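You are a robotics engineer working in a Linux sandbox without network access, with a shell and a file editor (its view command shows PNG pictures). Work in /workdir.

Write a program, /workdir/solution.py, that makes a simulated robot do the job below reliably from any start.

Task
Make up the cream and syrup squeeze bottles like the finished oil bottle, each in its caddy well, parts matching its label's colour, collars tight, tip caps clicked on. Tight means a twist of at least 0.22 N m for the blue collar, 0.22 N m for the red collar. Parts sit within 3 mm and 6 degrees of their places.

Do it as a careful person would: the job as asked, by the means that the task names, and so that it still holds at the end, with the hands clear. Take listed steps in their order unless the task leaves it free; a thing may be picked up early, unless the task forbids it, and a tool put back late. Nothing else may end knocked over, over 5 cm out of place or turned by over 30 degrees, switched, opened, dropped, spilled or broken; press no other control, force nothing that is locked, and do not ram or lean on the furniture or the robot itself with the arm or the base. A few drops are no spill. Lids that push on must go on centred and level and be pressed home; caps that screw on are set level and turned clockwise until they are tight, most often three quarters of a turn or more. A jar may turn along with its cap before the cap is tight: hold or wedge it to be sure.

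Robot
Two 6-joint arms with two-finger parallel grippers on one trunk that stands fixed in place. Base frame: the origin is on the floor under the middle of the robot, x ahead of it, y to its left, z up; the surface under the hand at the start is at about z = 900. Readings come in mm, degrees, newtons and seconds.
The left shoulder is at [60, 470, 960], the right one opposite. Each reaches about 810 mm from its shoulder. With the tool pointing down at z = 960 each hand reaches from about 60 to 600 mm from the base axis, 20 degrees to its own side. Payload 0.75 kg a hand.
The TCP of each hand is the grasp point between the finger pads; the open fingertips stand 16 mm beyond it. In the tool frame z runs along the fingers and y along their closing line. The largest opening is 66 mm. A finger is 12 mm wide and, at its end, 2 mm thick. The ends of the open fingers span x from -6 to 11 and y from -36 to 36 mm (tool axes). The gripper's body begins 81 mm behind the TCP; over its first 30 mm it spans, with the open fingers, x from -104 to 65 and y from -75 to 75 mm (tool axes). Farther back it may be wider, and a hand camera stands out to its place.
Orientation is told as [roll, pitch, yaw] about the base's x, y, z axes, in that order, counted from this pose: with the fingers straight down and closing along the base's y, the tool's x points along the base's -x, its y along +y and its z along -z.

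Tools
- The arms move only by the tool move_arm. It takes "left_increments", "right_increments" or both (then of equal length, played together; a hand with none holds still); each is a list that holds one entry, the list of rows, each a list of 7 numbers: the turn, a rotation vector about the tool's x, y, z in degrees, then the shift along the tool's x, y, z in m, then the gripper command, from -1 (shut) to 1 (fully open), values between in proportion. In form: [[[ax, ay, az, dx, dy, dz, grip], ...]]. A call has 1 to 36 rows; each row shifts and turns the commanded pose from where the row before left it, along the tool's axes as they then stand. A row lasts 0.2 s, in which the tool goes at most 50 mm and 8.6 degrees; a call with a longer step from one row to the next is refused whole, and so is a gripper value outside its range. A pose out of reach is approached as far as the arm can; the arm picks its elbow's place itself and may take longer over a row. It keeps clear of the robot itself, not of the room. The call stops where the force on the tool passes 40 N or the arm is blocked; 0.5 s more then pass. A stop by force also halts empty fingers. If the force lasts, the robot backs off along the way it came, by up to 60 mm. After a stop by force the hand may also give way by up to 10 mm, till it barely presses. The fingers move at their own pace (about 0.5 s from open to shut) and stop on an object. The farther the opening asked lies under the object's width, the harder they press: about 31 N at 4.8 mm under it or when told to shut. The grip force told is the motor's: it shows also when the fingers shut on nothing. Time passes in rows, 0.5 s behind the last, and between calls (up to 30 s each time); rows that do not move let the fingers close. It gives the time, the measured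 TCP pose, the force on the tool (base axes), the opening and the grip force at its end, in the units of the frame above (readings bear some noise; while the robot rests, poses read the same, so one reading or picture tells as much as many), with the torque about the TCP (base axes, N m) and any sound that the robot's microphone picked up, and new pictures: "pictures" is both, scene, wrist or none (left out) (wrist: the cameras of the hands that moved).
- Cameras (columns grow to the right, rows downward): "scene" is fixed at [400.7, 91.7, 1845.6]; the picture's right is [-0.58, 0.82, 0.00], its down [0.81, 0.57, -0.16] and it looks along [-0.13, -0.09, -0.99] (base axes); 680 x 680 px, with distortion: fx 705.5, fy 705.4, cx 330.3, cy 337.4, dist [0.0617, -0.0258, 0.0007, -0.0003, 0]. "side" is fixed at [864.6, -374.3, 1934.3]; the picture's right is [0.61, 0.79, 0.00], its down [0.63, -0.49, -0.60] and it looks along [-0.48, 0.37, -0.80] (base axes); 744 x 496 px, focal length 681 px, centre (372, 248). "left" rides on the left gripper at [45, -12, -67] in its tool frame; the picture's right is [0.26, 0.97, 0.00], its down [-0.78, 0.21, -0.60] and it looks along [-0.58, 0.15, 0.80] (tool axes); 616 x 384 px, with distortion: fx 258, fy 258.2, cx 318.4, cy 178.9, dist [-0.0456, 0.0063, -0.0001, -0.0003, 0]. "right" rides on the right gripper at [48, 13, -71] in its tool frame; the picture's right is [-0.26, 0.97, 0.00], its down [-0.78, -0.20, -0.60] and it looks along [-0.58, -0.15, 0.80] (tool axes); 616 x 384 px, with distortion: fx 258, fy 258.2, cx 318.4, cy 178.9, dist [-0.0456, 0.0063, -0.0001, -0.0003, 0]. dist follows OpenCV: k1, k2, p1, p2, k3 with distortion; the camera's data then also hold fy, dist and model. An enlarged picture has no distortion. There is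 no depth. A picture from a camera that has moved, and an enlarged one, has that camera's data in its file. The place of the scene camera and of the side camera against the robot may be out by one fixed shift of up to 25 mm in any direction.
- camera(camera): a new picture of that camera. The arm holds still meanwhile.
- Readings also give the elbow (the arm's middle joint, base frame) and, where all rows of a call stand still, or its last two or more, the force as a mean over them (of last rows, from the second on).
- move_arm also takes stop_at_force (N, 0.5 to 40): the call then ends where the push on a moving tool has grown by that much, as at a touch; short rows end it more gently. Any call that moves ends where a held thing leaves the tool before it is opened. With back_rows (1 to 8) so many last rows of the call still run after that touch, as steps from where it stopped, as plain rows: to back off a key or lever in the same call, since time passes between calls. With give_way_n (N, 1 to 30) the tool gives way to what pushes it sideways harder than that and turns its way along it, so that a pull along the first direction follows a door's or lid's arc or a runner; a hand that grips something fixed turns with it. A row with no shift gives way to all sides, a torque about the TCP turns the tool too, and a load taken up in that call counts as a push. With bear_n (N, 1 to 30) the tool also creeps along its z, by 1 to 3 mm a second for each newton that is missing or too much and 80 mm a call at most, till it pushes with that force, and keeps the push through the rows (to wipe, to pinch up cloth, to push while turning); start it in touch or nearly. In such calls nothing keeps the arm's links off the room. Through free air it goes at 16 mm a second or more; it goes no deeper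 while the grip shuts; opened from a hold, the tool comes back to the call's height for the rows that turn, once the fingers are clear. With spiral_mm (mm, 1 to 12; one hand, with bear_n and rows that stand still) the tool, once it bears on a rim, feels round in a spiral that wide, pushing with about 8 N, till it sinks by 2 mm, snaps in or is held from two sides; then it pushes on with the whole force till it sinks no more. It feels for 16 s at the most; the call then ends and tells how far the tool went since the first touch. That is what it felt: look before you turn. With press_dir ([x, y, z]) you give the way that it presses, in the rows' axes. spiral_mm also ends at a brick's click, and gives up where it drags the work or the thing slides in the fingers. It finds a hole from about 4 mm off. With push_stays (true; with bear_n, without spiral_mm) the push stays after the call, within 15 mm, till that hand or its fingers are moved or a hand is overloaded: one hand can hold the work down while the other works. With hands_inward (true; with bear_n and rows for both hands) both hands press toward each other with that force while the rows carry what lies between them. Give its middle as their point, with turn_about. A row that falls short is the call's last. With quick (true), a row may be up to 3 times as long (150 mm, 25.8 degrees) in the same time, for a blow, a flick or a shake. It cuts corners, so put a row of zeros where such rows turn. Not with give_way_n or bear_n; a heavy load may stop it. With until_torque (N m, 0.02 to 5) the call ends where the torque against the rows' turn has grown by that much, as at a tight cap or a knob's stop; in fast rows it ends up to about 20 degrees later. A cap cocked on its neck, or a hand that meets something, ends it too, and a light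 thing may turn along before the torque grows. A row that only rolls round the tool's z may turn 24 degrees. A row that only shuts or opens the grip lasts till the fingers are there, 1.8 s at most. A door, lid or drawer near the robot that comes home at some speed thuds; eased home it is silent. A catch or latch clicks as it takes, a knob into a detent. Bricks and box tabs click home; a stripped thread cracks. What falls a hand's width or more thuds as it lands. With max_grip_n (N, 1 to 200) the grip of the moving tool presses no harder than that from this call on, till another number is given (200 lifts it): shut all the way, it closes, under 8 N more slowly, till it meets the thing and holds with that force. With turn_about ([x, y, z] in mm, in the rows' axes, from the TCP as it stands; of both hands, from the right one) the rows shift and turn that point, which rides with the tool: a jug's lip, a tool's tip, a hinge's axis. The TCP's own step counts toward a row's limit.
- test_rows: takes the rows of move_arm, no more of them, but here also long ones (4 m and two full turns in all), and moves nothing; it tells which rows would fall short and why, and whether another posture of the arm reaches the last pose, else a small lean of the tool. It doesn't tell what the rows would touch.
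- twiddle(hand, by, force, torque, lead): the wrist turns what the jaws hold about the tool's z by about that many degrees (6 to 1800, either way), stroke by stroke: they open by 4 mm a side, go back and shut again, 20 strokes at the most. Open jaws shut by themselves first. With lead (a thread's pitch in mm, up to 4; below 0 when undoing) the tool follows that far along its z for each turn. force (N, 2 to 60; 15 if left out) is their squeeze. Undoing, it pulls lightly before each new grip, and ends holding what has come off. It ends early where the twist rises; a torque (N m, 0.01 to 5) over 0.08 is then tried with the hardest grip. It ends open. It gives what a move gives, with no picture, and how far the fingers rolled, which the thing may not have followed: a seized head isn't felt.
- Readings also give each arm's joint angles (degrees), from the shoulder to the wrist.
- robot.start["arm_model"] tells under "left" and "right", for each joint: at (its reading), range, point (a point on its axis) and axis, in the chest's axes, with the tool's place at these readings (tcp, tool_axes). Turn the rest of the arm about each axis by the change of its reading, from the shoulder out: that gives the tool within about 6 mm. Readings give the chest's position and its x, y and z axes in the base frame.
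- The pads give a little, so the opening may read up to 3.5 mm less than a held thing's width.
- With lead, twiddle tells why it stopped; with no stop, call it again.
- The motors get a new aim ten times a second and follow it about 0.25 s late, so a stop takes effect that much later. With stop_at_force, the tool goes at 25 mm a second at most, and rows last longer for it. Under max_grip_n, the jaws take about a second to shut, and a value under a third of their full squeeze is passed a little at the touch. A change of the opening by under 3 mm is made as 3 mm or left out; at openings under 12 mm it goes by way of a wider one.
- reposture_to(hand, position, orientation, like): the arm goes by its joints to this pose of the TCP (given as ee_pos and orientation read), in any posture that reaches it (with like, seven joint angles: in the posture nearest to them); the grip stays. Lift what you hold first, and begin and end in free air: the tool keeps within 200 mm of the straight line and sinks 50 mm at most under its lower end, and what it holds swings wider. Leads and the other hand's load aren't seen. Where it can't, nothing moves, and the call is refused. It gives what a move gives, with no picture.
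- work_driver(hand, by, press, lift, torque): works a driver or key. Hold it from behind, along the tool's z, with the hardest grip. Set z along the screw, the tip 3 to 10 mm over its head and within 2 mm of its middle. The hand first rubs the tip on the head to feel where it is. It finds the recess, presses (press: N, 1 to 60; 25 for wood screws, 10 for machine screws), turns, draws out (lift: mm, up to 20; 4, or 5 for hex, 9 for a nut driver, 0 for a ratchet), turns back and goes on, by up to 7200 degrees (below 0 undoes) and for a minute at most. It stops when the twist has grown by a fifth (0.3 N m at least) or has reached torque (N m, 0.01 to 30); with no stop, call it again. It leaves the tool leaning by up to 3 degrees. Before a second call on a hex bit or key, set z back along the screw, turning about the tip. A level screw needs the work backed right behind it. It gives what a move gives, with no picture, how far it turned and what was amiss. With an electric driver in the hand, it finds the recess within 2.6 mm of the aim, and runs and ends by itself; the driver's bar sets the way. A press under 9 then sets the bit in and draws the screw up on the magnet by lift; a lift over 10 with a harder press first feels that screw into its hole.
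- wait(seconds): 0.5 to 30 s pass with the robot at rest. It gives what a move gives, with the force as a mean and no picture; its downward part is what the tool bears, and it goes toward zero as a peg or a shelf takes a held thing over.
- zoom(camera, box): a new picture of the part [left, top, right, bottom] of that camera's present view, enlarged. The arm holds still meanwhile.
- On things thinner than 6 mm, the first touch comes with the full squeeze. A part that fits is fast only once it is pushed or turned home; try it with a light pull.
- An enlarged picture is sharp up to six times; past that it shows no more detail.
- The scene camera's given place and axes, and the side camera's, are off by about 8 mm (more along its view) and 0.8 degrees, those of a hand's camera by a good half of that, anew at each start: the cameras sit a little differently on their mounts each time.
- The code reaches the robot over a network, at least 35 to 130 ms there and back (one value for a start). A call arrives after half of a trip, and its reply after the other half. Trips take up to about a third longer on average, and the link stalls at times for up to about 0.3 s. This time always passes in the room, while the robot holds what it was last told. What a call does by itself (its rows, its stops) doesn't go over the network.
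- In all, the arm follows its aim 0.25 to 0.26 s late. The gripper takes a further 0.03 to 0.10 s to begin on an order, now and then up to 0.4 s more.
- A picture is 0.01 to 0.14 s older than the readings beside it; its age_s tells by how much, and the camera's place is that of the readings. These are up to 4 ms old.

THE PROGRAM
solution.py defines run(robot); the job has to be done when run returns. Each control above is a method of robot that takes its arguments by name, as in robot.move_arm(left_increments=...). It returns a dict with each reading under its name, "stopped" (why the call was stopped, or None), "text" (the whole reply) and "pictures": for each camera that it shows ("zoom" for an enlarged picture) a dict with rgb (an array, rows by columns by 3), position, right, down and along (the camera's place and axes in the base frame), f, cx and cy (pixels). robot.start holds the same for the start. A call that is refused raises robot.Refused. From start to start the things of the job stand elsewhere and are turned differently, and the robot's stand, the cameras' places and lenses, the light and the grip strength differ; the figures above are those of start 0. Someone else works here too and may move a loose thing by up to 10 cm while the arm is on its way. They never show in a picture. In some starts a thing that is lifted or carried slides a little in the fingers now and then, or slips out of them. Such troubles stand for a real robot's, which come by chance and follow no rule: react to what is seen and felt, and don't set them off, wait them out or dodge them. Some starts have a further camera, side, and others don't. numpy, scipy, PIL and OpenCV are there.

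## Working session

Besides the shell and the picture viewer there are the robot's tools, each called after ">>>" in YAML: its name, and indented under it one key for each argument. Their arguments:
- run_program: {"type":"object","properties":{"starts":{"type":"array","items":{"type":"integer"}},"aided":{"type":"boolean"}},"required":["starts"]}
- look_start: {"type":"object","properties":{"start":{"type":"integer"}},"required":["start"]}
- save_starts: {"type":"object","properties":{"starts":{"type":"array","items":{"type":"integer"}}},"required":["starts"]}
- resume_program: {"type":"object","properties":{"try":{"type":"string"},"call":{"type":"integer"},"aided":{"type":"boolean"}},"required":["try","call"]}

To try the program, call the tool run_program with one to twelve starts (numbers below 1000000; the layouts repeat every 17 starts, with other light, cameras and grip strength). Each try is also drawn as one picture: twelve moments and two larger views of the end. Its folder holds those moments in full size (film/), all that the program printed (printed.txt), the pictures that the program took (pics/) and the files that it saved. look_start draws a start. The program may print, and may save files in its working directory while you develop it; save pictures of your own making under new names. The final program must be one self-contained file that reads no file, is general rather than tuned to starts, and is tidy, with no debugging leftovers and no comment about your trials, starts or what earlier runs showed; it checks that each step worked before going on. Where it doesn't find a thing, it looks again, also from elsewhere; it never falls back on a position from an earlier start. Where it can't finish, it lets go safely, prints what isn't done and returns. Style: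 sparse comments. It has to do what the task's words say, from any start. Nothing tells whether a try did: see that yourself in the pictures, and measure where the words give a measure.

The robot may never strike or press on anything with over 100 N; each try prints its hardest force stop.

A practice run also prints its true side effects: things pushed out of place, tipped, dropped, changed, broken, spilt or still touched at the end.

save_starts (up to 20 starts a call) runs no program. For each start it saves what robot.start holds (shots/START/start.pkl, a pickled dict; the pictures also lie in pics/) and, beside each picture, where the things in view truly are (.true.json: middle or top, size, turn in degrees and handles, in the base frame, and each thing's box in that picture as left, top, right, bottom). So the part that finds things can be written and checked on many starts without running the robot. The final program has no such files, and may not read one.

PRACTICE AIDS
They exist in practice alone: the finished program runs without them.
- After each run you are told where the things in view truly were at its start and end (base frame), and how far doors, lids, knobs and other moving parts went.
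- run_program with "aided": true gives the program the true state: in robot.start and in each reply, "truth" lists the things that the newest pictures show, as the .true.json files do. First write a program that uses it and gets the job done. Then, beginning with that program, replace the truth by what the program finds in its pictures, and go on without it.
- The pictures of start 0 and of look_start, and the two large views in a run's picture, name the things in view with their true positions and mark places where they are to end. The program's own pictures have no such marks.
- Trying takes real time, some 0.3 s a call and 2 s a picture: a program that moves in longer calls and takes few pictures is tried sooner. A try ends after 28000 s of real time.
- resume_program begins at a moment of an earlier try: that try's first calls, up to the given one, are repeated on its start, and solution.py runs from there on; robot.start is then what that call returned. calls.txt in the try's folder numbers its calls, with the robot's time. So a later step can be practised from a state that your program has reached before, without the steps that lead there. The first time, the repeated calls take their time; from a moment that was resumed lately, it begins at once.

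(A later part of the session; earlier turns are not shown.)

```bash
cd /workdir; ls; ls dev runs tools; wc -l dev/*.py; cat dev/base.py; cat solution.py
```

```text
dev
pics
runs
shots
solution.py
start0
tools
view
dev:
G.json
G0.json
__pycache__
arm.pkl
base.py
coll.py
g1.py
g2.py
g3.py
g4.py
g5.py
g6.py
g7.py
g8.py
geo.py
res.pkl
st.pkl
st0.pkl

runs:
002_start0
003_start0
004_start0
004_start12
004_start16
004_start3
005_start0
005_start12
005_start16
005_start3
006_start2

tools:
boxpnp.py
mont.py
plot.py
   67 dev/base.py
   26 dev/coll.py
   11 dev/g1.py
   87 dev/g2.py
   46 dev/g3.py
   18 dev/g4.py
   11 dev/g5.py
   33 dev/g6.py
    8 dev/g7.py
   32 dev/g8.py
   94 dev/geo.py
  433 total
import numpy as np, os, sys, time, pickle, cv2, json
from scipy.spatial.transform import Rotation as Rot
np.set_printoptions(precision=2,suppress=True,linewidth=170)
R0=np.diag([-1.,1.,-1.])
SIGN={'left':-1,'right':1}
def ori2R(o): return Rot.from_euler('xyz',o,degrees=True).as_matrix()@R0
def R2ori(R): return Rot.from_matrix(R@R0).as_euler('xyz',degrees=True)
def rz(a):
    c,s=np.cos(np.radians(a)),np.sin(np.radians(a)); return np.array([[c,-s,0],[s,c,0],[0,0,1.]])
def ry(a):
    c,s=np.cos(np.radians(a)),np.sin(np.radians(a)); return np.array([[c,0,s],[0,1,0],[-s,0,c]])
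def rv2R(v): return Rot.from_rotvec(v,degrees=True).as_matrix()
def R2rv(R): return Rot.from_matrix(R).as_rotvec(degrees=True)
def toolR(head,tilt): return rz(head)@ry(180-tilt)
L1=np.hypot(300,60);A1=np.degrees(np.arctan2(60,300));L2=300.;L3=200.
def fk(side,q):
    s=SIGN[side];S=np.array([60,-470*s,960.]);B=rz(s*q[0])
    E=S+B@ry(q[1]+A1)[:,2]*L1;F=B@ry(q[1]+q[2]);W=E+F[:,2]*L2
    R=F@rz(s*q[3])@ry(q[4])@rz(s*q[5]);return W+R[:,2]*L3,R
def ik(side,p,R):
    s=SIGN[side];w=p-R[:,2]*L3-[60,-470*s,960.];d=np.linalg.norm(w)
    if d>L1+L2: return None
    h=np.degrees(np.arctan2(w[1],w[0]));el=np.degrees(np.arctan2(np.hypot(*w[:2]),w[2]))
    a=np.degrees(np.arccos((L1**2+d*d-L2**2)/(2*L1*d)));b=np.degrees(np.arccos((L2**2+d*d-L1**2)/(2*L2*d)))
    M=(rz(h)@ry(el+b)).T@R
    return np.array([s*h,el-a-A1,a+b+A1,s*np.degrees(np.arctan2(M[1,2],M[0,2])),np.degrees(np.arccos(M[2,2])),s*np.degrees(np.arctan2(M[2,1],-M[2,0]))])
def q6(r,side): return np.array(r[side+'_joint angles'])[[0,1,3,4,5,6]]
def proj(p,X):
    d=np.asarray(X,float)-p['position']; z=d@p['along']
    return p['cx']+p['f']*(d@p['right'])/z, p['cy']+p['f']*(d@p['down'])/z
LOG=[]
class Arm:
    def __init__(s,robot,side):
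        s.robot,s.side=robot,side; s.take(robot.start); s.pc,s.Rc=s.p.copy(),s.R.copy(); s.g=1.
    def take(s,r):
        s.r=r;k=s.side;s.p=np.array(r[k+'_ee_pos']);s.R=ori2R(r[k+'_orientation']);s.q=q6(r,k);s.F=np.array(r[k+'_ft_force']);s.w=r[k+'_grip_width']
    def log(s,kind,r,**k):
        LOG.append(dict(kind=kind,side=s.side,pc=s.pc.copy(),Rc=s.Rc.copy(),r={a:b for a,b in r.items() if a!='pictures'},pics=r.get('pictures'),state={a:b for a,b in s.r.items() if a!='pictures'},**k))
    def play(s,poses,g=None,**kw):
        if g is not None: s.g=g
        rows=[]
        for p,R in poses:
            rows.append([float(x) for x in (*R2rv(s.Rc.T@R),*(s.Rc.T@(p-s.pc)/1000),s.g)]); s.pc,s.Rc=np.array(p,float),R
        for i in range(0,len(rows),36):
            r=s.robot.move_arm(**{s.side+'_increments':[rows[i:i+36]]},**kw); s.take(r); s.log('move',r)
            if r['stopped']: print('STOP',r['stopped']); break
        return r
    def line(s,p,R=None,step=25,ang=6):
        R=s.Rc if R is None else R; p=np.array(p,float); rv=R2rv(s.Rc.T@R)
        n=int(max(1,np.ceil(np.linalg.norm(p-s.pc)/step),np.ceil(np.linalg.norm(rv)/ang)))
        return [(s.pc+(p-s.pc)*t,s.Rc@rv2R(rv*t)) for t in np.arange(1,n+1)/n]
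    def go(s,p,R=None,g=None,step=25,ang=6,**kw): return s.play(s.line(p,R,step,ang),g,**kw)
    def grip(s,g,**kw): return s.play([(s.pc,s.Rc)],g,**kw)
    def cam(s,name=None,tag=''):
        r=s.robot.camera(camera=name or s.side); s.log('cam',r,tag=tag); return list(r['pictures'].values())[0]
    def zoom(s,box,name=None,tag=''):
        r=s.robot.zoom(camera=name or s.side,box=[int(b) for b in box]); s.log('zoom',r,tag=tag); return r['pictures']['zoom']
    def wait(s,t):
        r=s.robot.wait(seconds=t); s.take(r); s.log('wait',r); return r
def dump(): pickle.dump(LOG,open('log.pkl','wb'))
def jac(side,q):
    p,R=fk(side,q); J=np.zeros((6,6))
    for j in range(6):
        d=np.zeros(6); d[j]=.01; p2,R2=fk(side,q+d); J[:3,j]=(p2-p)/1000/np.radians(.01); J[3:,j]=R2rv(R2@R.T)/.01
    return J
def tau(r,side):
    q=ik(side,np.array(r[side+'_ee_pos']),ori2R(r[side+'_orientation'])); return jac(side,q).T@np.r_[r[side+'_ft_force'],r[side+'_wrist_torque']]
import sys; sys.path.insert(0,'/workdir/dev')
from coll import *
def run(robot):
    try: main(robot)
    finally: dump()
def main(robot):
    a=Arm(robot,'right'); a.go([a.pc[0],a.pc[1],1160]); R=toolR(10,45); a.go([610,-400,1130],R); a.go([610,-400,1040],R)
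    q0=ik('right',a.pc,a.Rc); out={}
    for j in range(6):
        q=q0.copy(); st=0.15 if j<3 else 0.25; o=[]
        for d in [1]*13+[-1]*22+[1]*9:
            q[j]+=d*st; r=a.play([fk('right',q)]); o.append((q-q0,ik('right',a.p,a.R)-q0,a.F))
        out[j]=o
    o=[]
    for k in range(3):
        q=q0+[0.5,1,-1,1,1,1]; a.play([fk('right',q)]); a.play([fk('right',q0)]); o.append(ik('right',a.p,a.R)-q0)
        for t in (0.5,2,8,20): a.wait(t); o.append(ik('right',a.p,a.R)-q0)
    print(np.array(o))
    pickle.dump(out,open('steps.pkl','wb'))
```

```bash
cd /workdir; cat dev/geo.py dev/coll.py dev/g2.py
```

```text
from base import *
from scipy.optimize import least_squares
N=48
TH=np.concatenate([np.linspace(k*90,k*90+90,N//4+1) for k in range(4)])*np.pi/180
QS=np.repeat(np.array([[1,1],[-1,1],[-1,-1],[1,-1]]),N//4+1,0)
CS=np.c_[np.cos(TH),np.sin(TH)]
def ring(z,a,b=None,r=None,x=0):
    b=a if b is None else b; r=a if r is None else r
    return np.c_[QS*[a-r,b-r]+r*CS+[x,0],np.full(len(TH),z)]
class Shape:
    def __init__(s,secs,creases=(),marks=()):
        s.secs=np.array([(c[0],c[1],c[1],c[1]) if len(c)==2 else c for c in secs],float)
        s.V=np.array([ring(*c) for c in s.secs]); s.creases=creases; s.marks=[ring(*m) for m in marks]
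        s.all=np.concatenate([s.V.reshape(-1,3)]+s.marks)
        V=s.V; Vn=np.roll(V,-1,1)
        n=np.cross(Vn[1:]-V[:-1],V[1:]-Vn[:-1]); ln=np.linalg.norm(n,axis=2); s.ok=ln>1e-6
        for j in range(V.shape[1]): n[:,j]=np.where(s.ok[:,j,None],n[:,j],n[:,j-1])
        s.n=n; s.mid=(V[1:]+V[:-1]+Vn[1:]+Vn[:-1])/4
    def edges(s,c):
        K,M=s.V.shape[:2]; f=((c-s.mid)*s.n).sum(2)>0
        f=np.vstack([np.full((1,M),c[2]<s.secs[0,0]),f,np.full((1,M),c[2]>s.secs[-1,0])])
        idx=np.arange(K*M).reshape(K,M); nx=np.roll(idx,-1,1)
        h=f[1:]!=f[:-1]
        for k in s.creases: h[k]|=f[k]|f[k+1]
        v=f[1:-1]!=np.roll(f[1:-1],1,1)
        E=[np.c_[idx[h],nx[h]],np.c_[idx[:-1][v],idx[1:][v]]]
        for m in range(len(s.marks)):
            if c[2]>s.marks[m][0,2]: i=K*M+m*M+np.arange(M); E.append(np.c_[i,np.roll(i,-1)])
        return np.concatenate(E)
    def depth(s,X):
        z=X[...,2]; a,b,r=(np.interp(z,s.secs[:,0]+np.arange(len(s.secs))*1e-5,s.secs[:,k]) for k in (1,2,3))
        dx=np.abs(X[...,0])-a+r; dy=np.abs(X[...,1])-b+r
        d=np.hypot(np.maximum(dx,0),np.maximum(dy,0))+np.minimum(np.maximum(dx,dy),0)-r
        return np.minimum(-d,np.minimum(z-s.secs[0,0],s.secs[-1,0]-z))
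def view(p):
    img=p['rgb']; f=p['f']; fy=p.get('fy',f)
    if 'dist' in p:
        K=np.array([[f,0,p['cx']-.5],[0,fy,p['cy']-.5],[0,0,1]]); K2=K.copy(); K2[1,1]=f
        img=cv2.undistort(img,K,np.array(p['dist'],float),None,K2)
    R=np.c_[p['right'],p['down'],p['along']]; u,_,vt=np.linalg.svd(R)
    return dict(img=img,f=f,c0=np.array([p['cx']-.5,p['cy']-.5]),R=u@vt,c=np.array(p['position'],float))
def pix(v,Xc): return Xc[...,:2]/Xc[...,2:]*v['f']+v['c0']
def samples(v,R,c,objs,name,gap=5):
    sh,Ro,to=objs[name]; co=Ro.T@(c-to); E=sh.edges(co)
    A,B=sh.all[E[:,0]],sh.all[E[:,1]]; Rc=R.T@Ro
    ca,cb=(A-co)@Rc.T,(B-co)@Rc.T; k=(ca[:,2]>10)&(cb[:,2]>10); E,A,B,ca,cb=E[k],A[k],B[k],ca[k],cb[k]
    if not len(E): return None
    d=pix(v,cb)-pix(v,ca); ln=np.linalg.norm(d,axis=1); cum=np.r_[0,np.cumsum(np.minimum(ln,1500))]
    t=np.arange(gap/2,cum[-1],gap); e=np.searchsorted(cum,t)-1; fr=(t-cum[e])/(cum[e+1]-cum[e])
    P=A[e]+(B-A)[e]*fr[:,None]; u=pix(v,(P-co)@Rc.T); n=d[e]/ln[e,None]; n=np.c_[-n[:,1],n[:,0]]
    H,W=v['img'].shape[:2]; k=(u[:,0]>4)&(u[:,0]<W-5)&(u[:,1]>4)&(u[:,1]<H-5)
    e,fr,P,u,n=e[k],fr[k],P[k],u[k],n[k]
    if not len(P): return None
    Pw=P@Ro.T+to; D=c-Pw; L=np.linalg.norm(D,axis=1); D/=L[:,None]; vis=np.ones(len(P),bool)
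    for m,(s2,R2,t2) in objs.items():
        ctr=t2+R2[:,2]*s2.secs[-1,0]/2; rad=np.linalg.norm([s2.secs[:,1].max(),s2.secs[:,2].max(),s2.secs[-1,0]/2])
        tm=((ctr-Pw)*D).sum(1); k=(np.linalg.norm(Pw+D*tm[:,None]-ctr,axis=1)<rad)&(tm>-rad)
        if not k.any(): continue
        ts=np.clip(tm[k,None]+np.linspace(-rad,rad,90),0.5,L[k,None])
        X=(Pw[k,None]+D[k,None]*ts[...,None]-t2)@R2
        vis[k]&=s2.depth(X).max(1)<(0.15 if m==name else -0.3)
    return dict(E=E[e][vis],fr=fr[vis],u=u[vis],n=n[vis],name=name)
def search(v,S,w):
    if 'lg' not in v: v['lg']=cv2.GaussianBlur(np.log(v['img'].astype(np.float32)+25),(0,0),0.7)
    t=np.arange(-w-1,w+1.01,0.5); n=S['n']; tg=np.c_[-n[:,1],n[:,0]]; pr=0
    for o in (-1.5,0,1.5):
        U=(S['u']+o*tg)[:,None]+n[:,None]*t[None,:,None]
        pr=pr+cv2.remap(v['lin'] if 'lin' in v else v['img'].astype(np.float32),U[...,0].astype(np.float32),U[...,1].astype(np.float32),cv2.INTER_LINEAR,borderMode=cv2.BORDER_REPLICATE)/3
    g=np.linalg.norm(pr[:,4:]-pr[:,:-4],axis=2); tt=t[2:-2]
    pk=np.zeros_like(g,bool); pk[:,1:-1]=(g[:,1:-1]>=g[:,2:])&(g[:,1:-1]>g[:,:-2])
    sc=np.where(pk,np.minimum(g,70)*np.exp(-0.5*(tt/(0.8*w))**2),0); j=np.clip(sc.argmax(1),1,g.shape[1]-2); i=np.arange(len(j))
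    a,b,c=g[i,j-1],g[i,j],g[i,j+1]; off=tt[j]+0.25*(a-c)/np.minimum(a-2*b+c,-1e-6)
    return off,sc[i,j]>9
def draw(v,SS,scale=1):
    im=cv2.resize(v['img'][...,::-1],None,fx=scale,fy=scale,interpolation=cv2.INTER_CUBIC)
    for S in SS:
        for u in S['u']: cv2.circle(im,tuple(np.round(((u+.5)*scale-.5)*16).astype(int)),12,(0,255,0),-1,cv2.LINE_AA,4)
    return im
G=dict(n_pr=9.5,n_ph=7,n_fr=14,n_fh=9,n_br=8,n_bh=28,n_tr=3.5,n_th=38,n_tr2=3.5,n_ch=47,n_cr=2.3,n_h=50,
       c_r=19.5,c_h1=15,c_r2=18.5,c_h=16,c_hole=9.5,t_r=7.5,t_r1=7.3,t_h1=16,t_r2=6.3,t_h=18,
       b_a=23.2,b_r=6,b_h0=2,b_a0=22,l0=52,l1=88,b_h=98,s_a=19,s_r=10,s_h=107,k_r=14,k_h=110,k_top=124,k_in=11,k_r1=14.5,
       d_z0=1,fill=94.5,o_c=112.3,o_n=115.5,o_t=152,d_a=92,d_b=42,d_r=8,d_h=36,w_a=25,w_x=45,w_r=0.3)
def shapes(g):
    class O: pass
    o=O(); o.__dict__.update(g); 
    return dict(nozzle=Shape([(0,o.n_pr),(o.n_ph,o.n_pr),(o.n_ph,o.n_fr),(o.n_fh,o.n_fr),(o.n_fh,o.n_br),(o.n_bh,o.n_br),(o.n_th,o.n_tr),(o.n_ch,o.n_tr2),(o.n_h,o.n_cr)]),
      collar=Shape([(0,o.c_r),(o.c_h1,o.c_r),(o.c_h,o.c_r2)],marks=[(o.c_h,o.c_hole)]),
      cap=Shape([(0,o.t_r),(o.t_h1,o.t_r1),(o.t_h,o.t_r2)]),
      bottle=Shape([(0,o.b_a0,o.b_a0,o.b_r),(o.b_h0,o.b_a,o.b_a,o.b_r),(o.l0,o.b_a,o.b_a,o.b_r),(o.l1,o.b_a,o.b_a,o.b_r),(o.fill,o.b_a,o.b_a,o.b_r),(o.b_h+2,o.b_a-.4,o.b_a-.4,o.b_r),(o.s_h,o.s_a,o.s_a,o.s_r),(o.k_h,o.k_r),(o.k_h,o.k_r1),(o.k_top,o.k_r1)],creases=[2,3,4],marks=[(o.k_top,o.k_in)]),
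      oil=Shape([(0,o.b_a0,o.b_a0,o.b_r),(o.b_h0,o.b_a,o.b_a,o.b_r),(o.l0,o.b_a,o.b_a,o.b_r),(o.l1,o.b_a,o.b_a,o.b_r),(o.fill,o.b_a,o.b_a,o.b_r),(o.b_h+2,o.b_a-.4,o.b_a-.4,o.b_r),(o.s_h,o.s_a,o.s_a,o.s_r),(o.k_h,o.k_r),(o.o_c,o.k_r),(o.o_c,o.c_r),(o.o_c+o.c_h1,o.c_r),(o.o_c+o.c_h,o.c_r2),(o.o_c+o.c_h,o.n_br),(o.o_n+o.n_bh,o.n_br),(o.o_t,o.n_tr+.2),(o.o_t,o.t_r),(o.o_t+o.t_h1,o.t_r1),(o.o_t+o.t_h,o.t_r2)],creases=[2,3,4]),
      caddy=Shape([(o.d_z0,o.d_a,o.d_b,o.d_r),(o.d_h,o.d_a,o.d_b,o.d_r)],creases=[1],marks=[(o.d_h,o.w_a,o.w_a,o.w_r,x) for x in (-o.w_x,o.w_x)]))
def kind(n): return 'oil' if 'oil' in n else n.split()[-1]
def loadpic(f):
    p=json.load(open(f+'.json')); p['rgb']=cv2.imread(f+'.png')[...,::-1].copy(); return p
from geo import *
def box(x,y,z,n):
    return np.array(np.meshgrid(*[np.linspace(*r,k) for r,k in zip((x,y,z),n)])).reshape(3,-1).T
def hand_points(side,w):
    P=[]
    for z,x0,x1,t in [(16,-6,11,3),(5,-9,14,7),(-10,-14,19,13),(-28,-21,25,20),(-48,-28,32,22),(-65,-26,28,24),(-81,-22,22,24)]:
        for s in(-1,1): P.append(box((x0,x1),(s*w/2,s*(w/2+t)),(z,z),(3,2,1)))
    P+=[box((-28,28),(-75,75),(-105,-81),(3,9,2)),box((42,68),(14*SIGN[side]-12,14*SIGN[side]+12),(-95,-68),(3,3,3)),box((-104,-40),(-24,24),(-135,-98),(4,3,2)),box((-30,30),(-35,35),(-225,-120),(2,3,5))]
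    return np.concatenate(P)
def clearance(side,p,R,w,objs):
    X=hand_points(side,w)@R.T+p; d=X[:,2].min()-900
    for sh,Ro,to in objs.values(): d=min(d,-sh.depth((X-to)@Ro).max())
    return d
def okq(side,p,R):
    q=ik(side,p,R)
    return q is not None and 30<q[2]<160 and -70<q[1]<66 and 18<q[4]<122 and abs(q[3])<120 and abs(q[5])<170
def world(truth):
    sh=shapes(G); o={}
    for t in truth:
        k=kind(t['name'])
        if 'oil' in t['name']: s=Shape([(0,23.5,23.5,6),(100,23.5,23.5,6),(110,19.5),(127,19.5),(127,8),(170,7.5)])
        elif k in sh: s=sh[k]
        elif 'size' in t: s=Shape([(0,t['size'][0]/2,t['size'][1]/2,3),(t['foot_top_z'][1]-900,t['size'][0]/2,t['size'][1]/2,3)])
        else: continue
        o[t['name']]=(s,rz(t['yaw']),np.array([*t['centre'][:2],900.]))
    return o
from coll import *
sys.path.insert(0,'/workdir/tools'); from mont import mont
def colours(v):
    if 'red' in v: return
    l=np.log(cv2.GaussianBlur(v['img'].astype(np.float32),(0,0),0.6)+12); a=l[...,0]-l[...,1]; b=l[...,2]-l[...,1]
    v['red']=np.clip((a+0.6*b-0.15)/0.3,0,1)*np.clip((a-0.3)/0.2,0,1); v['blue']=np.clip((b-a-0.05)/0.35,0,1)*np.clip((b-0.03)/0.12,0,1)
def fingermask(v,side,p,R,w,grow=10):
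    m=np.zeros(v['img'].shape[:2],np.uint8)
    for s in(-1,1):
        P=np.concatenate([box((x0,x1),(s*w/2,s*(w/2+t)),(z,z),(2,2,1)) for z,x0,x1,t in [(16,-6,11,3),(-10,-14,19,13),(-28,-21,25,20),(-48,-28,32,22),(-65,-26,20,24)]])
        X=(P@R.T+p-v['c'])@v['R']; X[:,2]=np.maximum(X[:,2],3)
        cv2.fillConvexPoly(m,cv2.convexHull(np.clip(pix(v,X),-2e4,2e4).astype(np.int32)),1)
    return cv2.distanceTransform(1-m,cv2.DIST_L2,3)<grow*v['f']/258
def colour_of(n): return 'red' if 'red' in n or 'syrup' in n else 'blue' if 'blue' in n or 'cream' in n else None
def silhouette(v,R,c,o,secs=None,pad=0):
    sh,Ro,to=o; X=(sh.V@Ro.T+to-c)@R
    if X[...,2].min()<10: return None
    U=pix(v,X); H,W=v['img'].shape[:2]; m=np.zeros((H,W),np.uint8)
    for k in (secs or range(len(U)-1)): cv2.fillConvexPoly(m,cv2.convexHull(np.round(U[k:k+2].reshape(-1,2)*8).astype(np.int32)),1,cv2.LINE_8,3)
    return m
def coarse(v,objs,span=8,shift=0):
    colours(v); R,c=v['R'],v['c']; pts=[]; rng=np.random.default_rng(0)
    for n,o in objs.items():
        col=colour_of(n)
        if not col: continue
        m=silhouette(v,R,c,o,[2] if kind(n)=='bottle' else None)
        if m is None: continue
        out=cv2.dilate(m,np.ones((9,9),np.uint8))-m
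        if 'hide' in v: m=m*~v['hide']
        if m.sum()<15: continue
        for mm,sg in((m,1),(out,-1)):
            y,x=np.nonzero(mm); k=rng.choice(len(x),40); pts.append(np.c_[x[k],y[k],np.full(40,sg),np.full(40,col=='red'),np.full(40,np.linalg.norm(o[2]-c))])
    if not pts: return R,c,0
    pts=np.concatenate(pts); X=np.c_[(pts[:,:2]-v['c0'])/v['f'],np.ones(len(pts))]; X=X/np.linalg.norm(X,axis=1)[:,None]*pts[:,4:]
    H,W=v['img'].shape[:2]; mean=np.zeros(6); sd=np.array([span/2.]*3+[8.]*3)
    for it in range(14):
        maps=np.stack([cv2.GaussianBlur(v[k],(0,0),max(0.7,5*0.75**it)) for k in('blue','red')])
        x=mean+sd*rng.standard_normal((1500 if it==0 else 400,6)) if it==0 else rng.multivariate_normal(mean,cov,400)
        U=np.round(pix(v,np.einsum('kni,kij->knj',X[None]-x[:,None,3:],rv2R(x[:,:3])))).astype(int)
        ok=(U[...,0]>=0)&(U[...,0]<W)&(U[...,1]>=0)&(U[...,1]<H)
        sc=(maps[pts[:,3].astype(int),np.clip(U[...,1],0,H-1),np.clip(U[...,0],0,W-1)]*ok*np.where(pts[:,2]>0,1,-0.7)).sum(1)/(len(pts)/2)-0.004*((x/sd)**2).sum(1)
        k=np.argsort(-sc)[:25]; mean=x[k].mean(0); cov=np.cov(x[k].T)*1.5+np.diag(sd**2)*0.02*0.7**it
    return R@rv2R(mean[:3]),c+R@mean[3:],sc.max()
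def sub(S,k): return {a:(b[k] if a!='name' else b) for a,b in S.items()}
def match(v,R,c,objs,w,gap=5):
    SS=[]
    for n in objs:
        if n not in v.get('use',objs): continue
        S=samples(v,R,c,objs,n,gap)
        if not S or not len(S['u']): continue
        if 'hide' in v: S=sub(S,~v['hide'][S['u'][:,1].astype(int),S['u'][:,0].astype(int)])
        if len(S['u'])<4: continue
        off,ok=search(v,S,w); S['m']=S['u']+S['n']*off[:,None]; SS.append(sub(S,ok))
    return SS
def resid(v,R,c,objs,S):
    sh,Ro,to=objs[S['name']]; A,B=sh.all[S['E'][:,0]],sh.all[S['E'][:,1]]; P=A+(B-A)*S['fr'][:,None]
    return ((pix(v,(P@Ro.T+to-c)@R)-S['m'])*S['n']).sum(1)
def refine(vs,R,c,objs,ws=(5,3,2,2)):
    for w in ws:
        M=[(v,match(v,R,c,objs,w*np.sqrt(v['f']/vs[0]['f']))) for v in vs]
        def f(x): return np.concatenate([resid(v,R@rv2R(x[:3]),c+x[3:],objs,S) for v,SS in M for S in SS]+[x/[3,3,3,10,10,10]*0.3])
        r=least_squares(f,np.zeros(6),loss='cauchy',f_scale=w/5); R,c=R@rv2R(r.x[:3]),c+r.x[3:]
    return R,c,M,r
def things(tr,g=G):
    sh=shapes(g); return {n:(sh[kind(n)],rz(t['yaw']),np.array([*t['centre'][:2],900.])) for n,t in tr.items() if kind(n) in sh}
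def groups(run):
    L=pickle.load(open(run+'/log.pkl','rb')); out=[]
    for i,l in enumerate(L):
        if l['kind'] not in('cam','zoom'): continue
        name=list(l['pics'])[0]; v=view(l['pics'][name])
        if l['kind']=='cam': out.append(dict(cam=name,vs=[],l=l,prev=[x for x in L[:i] if x['kind']=='move' and x['side']==l['side']][-2:]))
        g=out[-1]
        if g['cam'] in SIGN:
            s=g['cam']; st=l['state']; v['hide']=fingermask(v,s,np.array(st[s+'_ee_pos']),ori2R(st[s+'_orientation']),st[s+'_grip_width'])
        g['vs'].append(v)
    return out
if __name__=='__main__':
    res={}
    for s in (0,3,12,16):
        run=f'/workdir/runs/004_start{s}'; tr=pickle.load(open(run+'/truth.pkl','rb')); objs=things(tr); ims=[]; res[s]=[]
        for g in groups(run)[2:]:
            v=g['vs'][0]; R,c,sc=coarse(v,objs,8 if g['cam'] in SIGN else 2)
            R,c,M,r=refine(g['vs'],R,c,objs); res[s].append((R,c))
            if s==0: print(g['cam'],'%.2f'%sc,R2rv(R@v['R'].T),c-v['c'],len(r.fun),'%.2f'%np.median(abs(r.fun)))
            ims.append(draw(M[-1][0],M[-1][1]))
        cv2.imwrite(f'/workdir/view/fit{s}.png',mont([i[:384,:616] for i in ims[:9]],3,0.85))
    pickle.dump(res,open('/workdir/dev/res.pkl','wb'))
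```

View /workdir/start0/pics/000_scene.png

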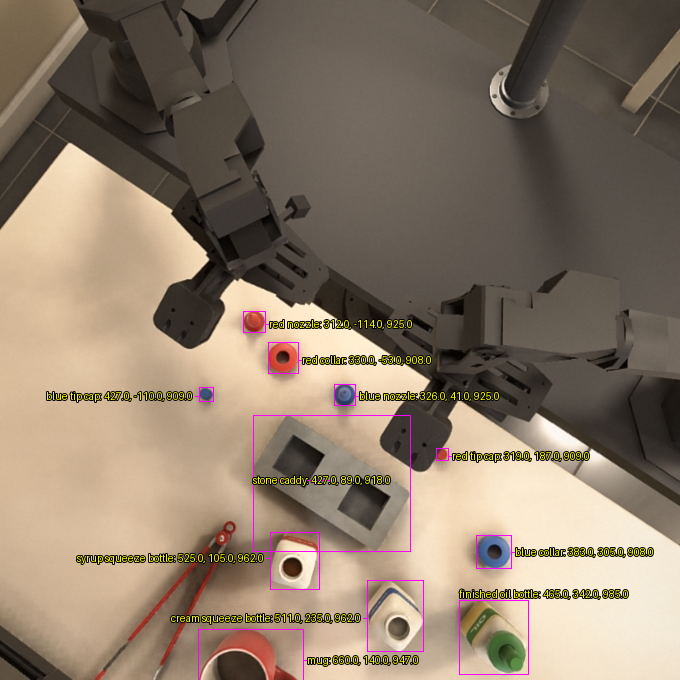

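View /workdir/start0/pics/000_side.png

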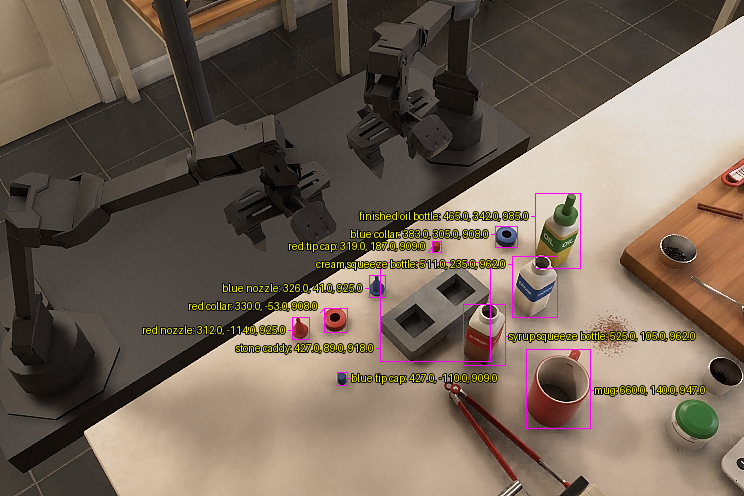

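```bash
cd /workdir; cat dev/g6.py dev/g8.py; cat dev/G.json; ls shots/0 shots/0/pics; python3 -c "
import json
for t in json.load(open('shots/0/pics/000_scene.true.json')): print(t)
" 2>&1 | cut -c1-260 | head -20
```

```text
from base import *
from scipy.optimize import least_squares
D=pickle.load(open('arm.pkl','rb'))
import base
def model(side,d,x,mode):
    q=d['q']; dq=x[:6].copy()
    p0,R0_=fk(side,q)
    if 'g' in mode:
        s=SIGN[side]; S=np.array([60,-470*s,960.]); B=rz(s*q[0]); E=S+B@ry(q[1]+A1)[:,2]*L1; F=B@ry(q[1]+q[2]); W=E+F[:,2]*L2; T=W+R0_[:,2]*100
        ax=[B[:,1],B[:,1],s*F[:,2],(F@rz(s*q[3]))[:,1]]; g=np.array([0,0,-1.])
        ms=[(0.8,(S+E)/2),(0.9,(E+W)/2),(1.0,T)]
        tau=[sum(m*np.cross(c-o,g)@a for m,c in ms[k:]) for a,o,k in zip(ax,(S,E,W,W),(0,1,2,2))]
        dq[1:5]+=x[18:22]*np.array(tau)/[1000,500,100,100]
    if 'b' in mode: dq+=x[22:28]*np.clip((q-d['qc'])/0.3,-1,1)
    if 's' in mode: dq+=x[28:34]*np.sin(np.radians(q))+x[34:40]*np.cos(np.radians(q))
    p,R=fk(side,q+dq)
    if 'L' in mode:
        B=rz(SIGN[side]*q[0]); p=p+x[22]*B@ry(q[1]+A1)[:,2]+x[23]*B@ry(q[1]+q[2])[:,2]+x[24]*B[:,0]+x[25]*B[:,1]
    Rm=d['Rt'].T@d['Rg']; cm=d['Rt'].T@(d['cg']-d['p'])
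    Rc=R@Rm@rv2R(x[6:9]); c=p+R@(cm+x[9:12])
    if 'B' in mode: Rb=rv2R(x[12:15]); S=np.array([60,-470*SIGN[side],960.]); c=S+Rb@(c-S)+x[15:18]; Rc=Rb@Rc
    return Rc,c
for mode in ('B','BL','BLg'):
  print('mode',mode)
  for (s,side),L in D.items():
    def f(x):
        o=[]
        for d in L:
            R,c=model(side,d,x,mode); o+=[*(R2rv(d['R']@R.T)/0.15),*((d['c']-c)/0.6)]
        return np.r_[o,x*0.2]
    r=least_squares(f,np.zeros(40),loss='cauchy',f_scale=2); e=r.fun[:-40].reshape(-1,6)*[.15,.15,.15,.6,.6,.6]
    ex={'BL':r.x[[12,13,14,15,16,17,22,23,24,25]],'BLg':r.x[18:26],'':[],'B':r.x[12:18],'g':r.x[18:22],'b':r.x[22:28],'s':r.x[28:40],'gb':r.x[18:28]}[mode]
    print(s,side[0],'mad',np.median(abs(e),0),'dq',r.x[:6].round(1),'mnt',r.x[6:12].round(1),np.round(ex,1))
from g2 import *
MN={(0,'left'):[.2,.2,-.4,12.2,.3,-11.8],(0,'right'):[-.4,-1,2.2,-2.6,-4.7,1.6],(12,'left'):[-.5,.5,0,-.2,4.1,4.2],(12,'right'):[0,-1,1.7,-1.4,-.3,6.4],(3,'left'):[.3,-.4,.5,6.1,-1.4,-4.4],(3,'right'):[.3,.8,-.5,1.2,-2.7,-.1],(16,'left'):[.4,-1.1,.9,-2.6,1.2,-3],(16,'right'):[.2,-1.1,1.4,.9,1,.8]}
D=[]
for (s,side),m in MN.items():
    gs=[g for g in groups(f'/workdir/runs/005_start{s}') if g['cam']==side][:3]; st=gs[0]['l']['state']; p=np.array(st[side+'_ee_pos']); Rt=ori2R(st[side+'_orientation']); v=gs[0]['vs'][0]
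    D.append(dict(key=(s,side),Rg=Rt.T@v['R'],Rm=Rt.T@v['R']@rv2R(m[:3]),cm=Rt.T@(v['c']-p)+m[3:],vs=[(v,g['l']['state'][side+'_grip_width']) for g in gs for v in g['vs']]))
def verts(x): return np.array([[x[0],x[1],x[2]],[x[0],x[3],x[2]],[x[4],x[1],x[2]],[x[5],x[6],-20],[x[7],x[8],-20]])
ED=[(1,3),(0,2),(2,4)]
def pts(x,w):
    V=verts(x); P=[];T=[]
    for s in(-1,1):
        W=V*[1,s,1]+[0,s*w/2,0]
        for (a,b),n in zip(ED,(25,12,25)):
            t=np.linspace(.06,.94,n)[:,None]; P.append(W[a]+(W[b]-W[a])*t); T.append(np.tile(W[b]-W[a],(n,1)))
    return np.concatenate(P),np.concatenate(T)
x=np.array([8.8,0,15.1,1.5,-1,23,12,-14,1.5]); y=np.zeros((len(D),6))
def cam(d,y): return rv2R(y[:3])@d['Rm'],d['cm']+y[3:]
for it,w in enumerate((25,16,10,6,4,3,2,2)):
    M=[];ims=[]
    for i,d in enumerate(D):
        R,c=cam(d,y[i])
        for v,op in d['vs']:
            P,T=pts(x,op); u=pix(v,(P-c)@R); t=pix(v,(P+T*.01-c)@R)-u; t/=np.linalg.norm(t,axis=1)[:,None]; n=np.c_[-t[:,1],t[:,0]]
            off,ok=search(v,dict(u=u,n=n),w); ok&=(u[:,0]>5)&(u[:,0]<610)&(u[:,1]>5)&(u[:,1]<378); M.append((i,v,op,ok,u+n*off[:,None],n))
            if v is d['vs'][4][0]: ims.append(draw(v,[dict(u=u)]))
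    def f(z):
        x=z[:9]; y=z[9:].reshape(-1,6); C=[cam(d,k) for d,k in zip(D,y)]; PP={}
        o=[((pix(v,(PP.setdefault(op,None) if PP.get(op) is not None else PP.__setitem__(op,pts(x,op)[0]) or PP[op])@C[i][0]-C[i][1]@C[i][0])-m)*n).sum(1)[ok] for i,v,op,ok,m,n in M]
        return np.r_[np.concatenate(o),(y/[.3,.3,2,1,1,2]).ravel()*.5,[R2rv(c[0]@d['Rg'].T)[2] for c,d in zip(C,D)]]
    r=least_squares(f,np.r_[x,y.ravel()],loss='cauchy',f_scale=w/4,max_nfev=6); x=r.x[:9]; y=r.x[9:].reshape(-1,6); print(w,np.median(abs(r.fun)),x)
for d,k in zip(D,y): R,c=cam(d,k); print(d['key'],k,'cam',c,'rot vs given',R2rv(R@d['Rg'].T))
cv2.imwrite('/workdir/view/a.png',mont(ims[:4],2))
{"n_pr": 9.89586868865388, "n_ph": 8.645517573794544, "n_fr": 14.083016509286635, "n_fh": 10.829333565888156, "n_br": 7.991809945837426, "n_bh": 25.112732875872304, "n_tr": 3.341385262655432, "n_th": 36.74445628786368, "n_tr2": 3.3308347592745795, "n_ch": 46.39670721904326, "n_cr": 2.1792067945085045, "n_h": 49.646657052202755, "c_r": 19.233101167024888, "c_h1": 14.993009181529626, "c_r2": 17.82262611273928, "c_h": 15.765624257658033, "c_hole": 9.086524417821309, "t_r": 7.396460996004373, "t_r1": 7.389090204735954, "t_h1": 15.457959054519774, "t_r2": 6.01421525617968, "t_h": 17.764019452694534, "b_a": 23.568149557884357, "b_r": 9.524106435629347, "b_h0": 2.934099197110512, "b_a0": 20.87290500803782, "l0": 51.568557989181194, "l1": 87.42869082074446, "b_h": 95.2613242248235, "s_a": 21.799560592904545, "s_r": 12.845968305487533, "s_h": 101.94446286301218, "k_r": 15.193203719847089, "k_h": 108.81674478611228, "k_top": 123.84740710270272, "k_in": 12.07611927933834, "k_r1": 14.300974169470722, "d_z0": 1.8205632630213846, "fill": 95.81688710641225, "o_c": 113.24234675505919, "o_n": 114.6796533716796, "o_t":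 151.75611485166326, "d_a": 91.89179135733427, "d_b": 41.909902181717136, "d_r": 5.967457169496742, "d_h": 35.49643711460612, "w_a": 24.369545772411747, "w_x": 48.007845423391124, "w_r": 0.3}shots/0:
pics
start.pkl

shots/0/pics:
000_left.json
000_left.png
000_left.true.json
000_right.json
000_right.png
000_right.true.json
000_scene.json
000_scene.png
000_scene.true.json
000_side.json
000_side.png
000_side.true.json
time_s
things
```

```bash
cd /workdir; cat > tools/lay.py <<'E'
import json,glob,sys
def layout(s):
    o={}
    for f in glob.glob(f'/workdir/shots/{s}/pics/*.true.json'):
        for t in json.load(open(f))['things']: o[t['name']]=t
    return o
if __name__=='__main__':
    for t in layout(0).values(): print(str(t)[:250])
    names=['stone caddy','cream squeeze bottle','syrup squeeze bottle','finished oil bottle','blue nozzle','blue collar','blue tip cap','red nozzle','red collar','red tip cap']
    for s in range(17):
        L=layout(s); print(s,' | '.join(('%d,%d'%tuple(L[n]['centre'][:2])+(',%d'%L[n]['yaw'] if i<3 else '')) if n in L else '?' for i,n in enumerate(names)))
E
python3 tools/lay.py
```

```text
{'name': 'stone caddy', 'centre': [427.0, 89.0, 918.0], 'size': [184.0, 84.0, 36.0], 'yaw': -88.0, 'tilt': 0, 'foot_top_z': [900.0, 936.0], 'box': [171, 121, 321, 204]}
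{'name': 'cream squeeze bottle', 'centre': [511.0, 235.0, 962.0], 'size': [47.0, 47.0, 124.0], 'yaw': -95.0, 'tilt': 0, 'foot_top_z': [900.0, 1024.0], 'box': [317, 201, 358, 284]}
{'name': 'blue nozzle', 'centre': [326.0, 41.0, 925.0], 'size': [28.0, 28.0, 50.0], 'yaw': -17.0, 'tilt': 0, 'foot_top_z': [900.0, 950.0], 'box': [199, 68, 226, 99]}
{'name': 'syrup squeeze bottle', 'centre': [525.0, 105.0, 962.0], 'size': [47.0, 47.0, 124.0], 'yaw': 109.0, 'tilt': 0, 'foot_top_z': [900.0, 1024.0], 'box': [224, 197, 270, 283]}
{'name': 'red nozzle', 'centre': [312.0, -114.0, 925.0], 'size': [28.0, 28.0, 50.0], 'yaw': 118.0, 'tilt': 0, 'foot_top_z': [900.0, 950.0], 'box': [15, 18, 71, 52]}
{'name': 'blue collar', 'centre': [383.0, 305.0, 908.0], 'size': [39.0, 39.0, 16.0], 'yaw': -10.0, 'tilt': 0, 'foot_top_z': [900.0, 916.0], 'box': [392, 149, 420, 172]}
{'name': 'blue tip cap', 'centre': [427.0, -110.0, 909.0], 'size': [15.0, 15.0, 18.0], 'yaw': 159.0, 'tilt': 0, 'foot_top_z': [900.0, 918.0], 'box': [79, 125, 100, 142]}
{'name': 'red collar', 'centre': [330.0, -53.0, 908.0], 'size': [39.0, 39.0, 16.0], 'yaw': -76.0, 'tilt': 0, 'foot_top_z': [900.0, 916.0], 'box': [96, 44, 145, 87]}
{'name': 'red tip cap', 'centre': [319.0, 187.0, 909.0], 'size': [15.0, 15.0, 18.0], 'yaw': -82.0, 'tilt': 0, 'foot_top_z': [900.0, 918.0], 'box': [333, 95, 347, 113]}
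{'name': 'finished oil bottle', 'centre': [465.0, 342.0, 985.0], 'size': [47.0, 47.0, 170.0], 'yaw': -96.0, 'tilt': 0, 'foot_top_z': [900.0, 1070.0], 'box': [384, 208, 440, 254]}
{'name': 'top baking cabinet drawer', 'centre': [477.0, -170.0, 779.0], 'handles': [[232.0, -170.0, 797.0]], 'moves': 'slides', 'axis': [-1.0, 0.0, 0.0], 'now': 0.0, 'shut_open': [0.0, 475.0], 'box': [122, -34, 131, -30]}
{'name': 'mug', 'centre': [660.0, 140.0, 947.0], 'size': [116.0, 78.0, 95.0], 'yaw': 110.0, 'tilt': 0, 'foot_top_z': [900.0, 995.0], 'handles': [[642.0, 190.0, 955.0]], 'box': [226, 247, 294, 313]}
0 427,89,-88 | 511,235,-95 | 525,105,109 | 465,342 | 326,41 | 383,305 | 427,-110 | 312,-114 | 330,-53 | 319,187
1 486,63,-88 | 334,375,-115 | 421,-116,-10 | 465,342 | 392,139 | 345,23 | 378,95 | 510,-150 | 297,-67 | 421,-184
2 444,110,86 | 380,271,156 | 421,-69,78 | 465,392 | 337,80 | 375,362 | 367,-4 | 394,-204 | 289,285 | 510,-65
3 508,-30,-79 | 349,113,77 | 385,-163,38 | 515,192 | 351,10 | 379,199 | 406,50 | 453,-235 | 395,-366 | 410,-66
4 465,70,104 | 429,327,106 | 364,-109,158 | 515,292 | 371,228 | 339,21 | 342,274 | 501,-152 | 492,-78 | 434,-102
5 531,139,168 | 546,297,-105 | 455,-108,-72 | 565,392 | 407,22 | 485,382 | 378,81 | 391,296 | 568,-12 | 430,230
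6 477,99,162 | 387,309,-119 | 467,-294,-86 | 515,292 | 485,232 | 437,-51 | 336,187 | 481,-111 | 534,-40 | 400,207
7 416,-7,-2 | 335,170,165 | 506,-321,151 | 465,192 | 315,-182 | 414,121 | 336,85 | 446,-222 | 383,-125 | 413,-298
8 445,30,-90 | 330,44,-127 | 475,-134,134 | 465,292 | 488,205 | 340,124 | 304,231 | 398,169 | 334,-80 | 400,-155
9 470,37,-95 | 378,201,129 | 345,-56,-53 | 465,342 | 380,7 | 519,229 | 379,124 | 308,259 | 313,94 | 458,-171
10 445,30,-90 | 518,-103,1 | 347,-128,-103 | 465,292 | 521,-210 | 529,97 | 438,170 | 451,-126 | 284,-17 | 350,-25
11 511,-60,73 | 570,107,-17 | 428,-210,-90 | 515,192 | 479,-289 | 385,134 | 392,-9 | 371,-151 | 393,-319 | 541,-210
12 422,-1,172 | 517,103,-84 | 421,-217,-176 | 465,242 | 337,204 | 361,136 | 414,97 | 295,-176 | 454,-140 | 317,-262
13 370,168,-9 | 413,315,48 | 306,-184,5 | 465,392 | 462,8 | 359,-4 | 526,229 | 404,-149 | 362,67 | 316,-115
14 401,-188,-82 | 356,-22,107 | 336,-465,80 | 465,92 | 295,-90 | 394,97 | 292,66 | 420,2 | 281,-198 | 358,-364
15 430,-5,-97 | 325,-80,125 | 496,-219,-178 | 465,292 | 530,201 | 404,199 | 283,143 | 303,-167 | 326,-242 | 513,66
16 449,52,-72 | 305,-17,110 | 340,-190,-92 | 465,292 | 342,77 | 321,322 | 295,45 | 386,-90 | 352,209 | 481,-146
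```

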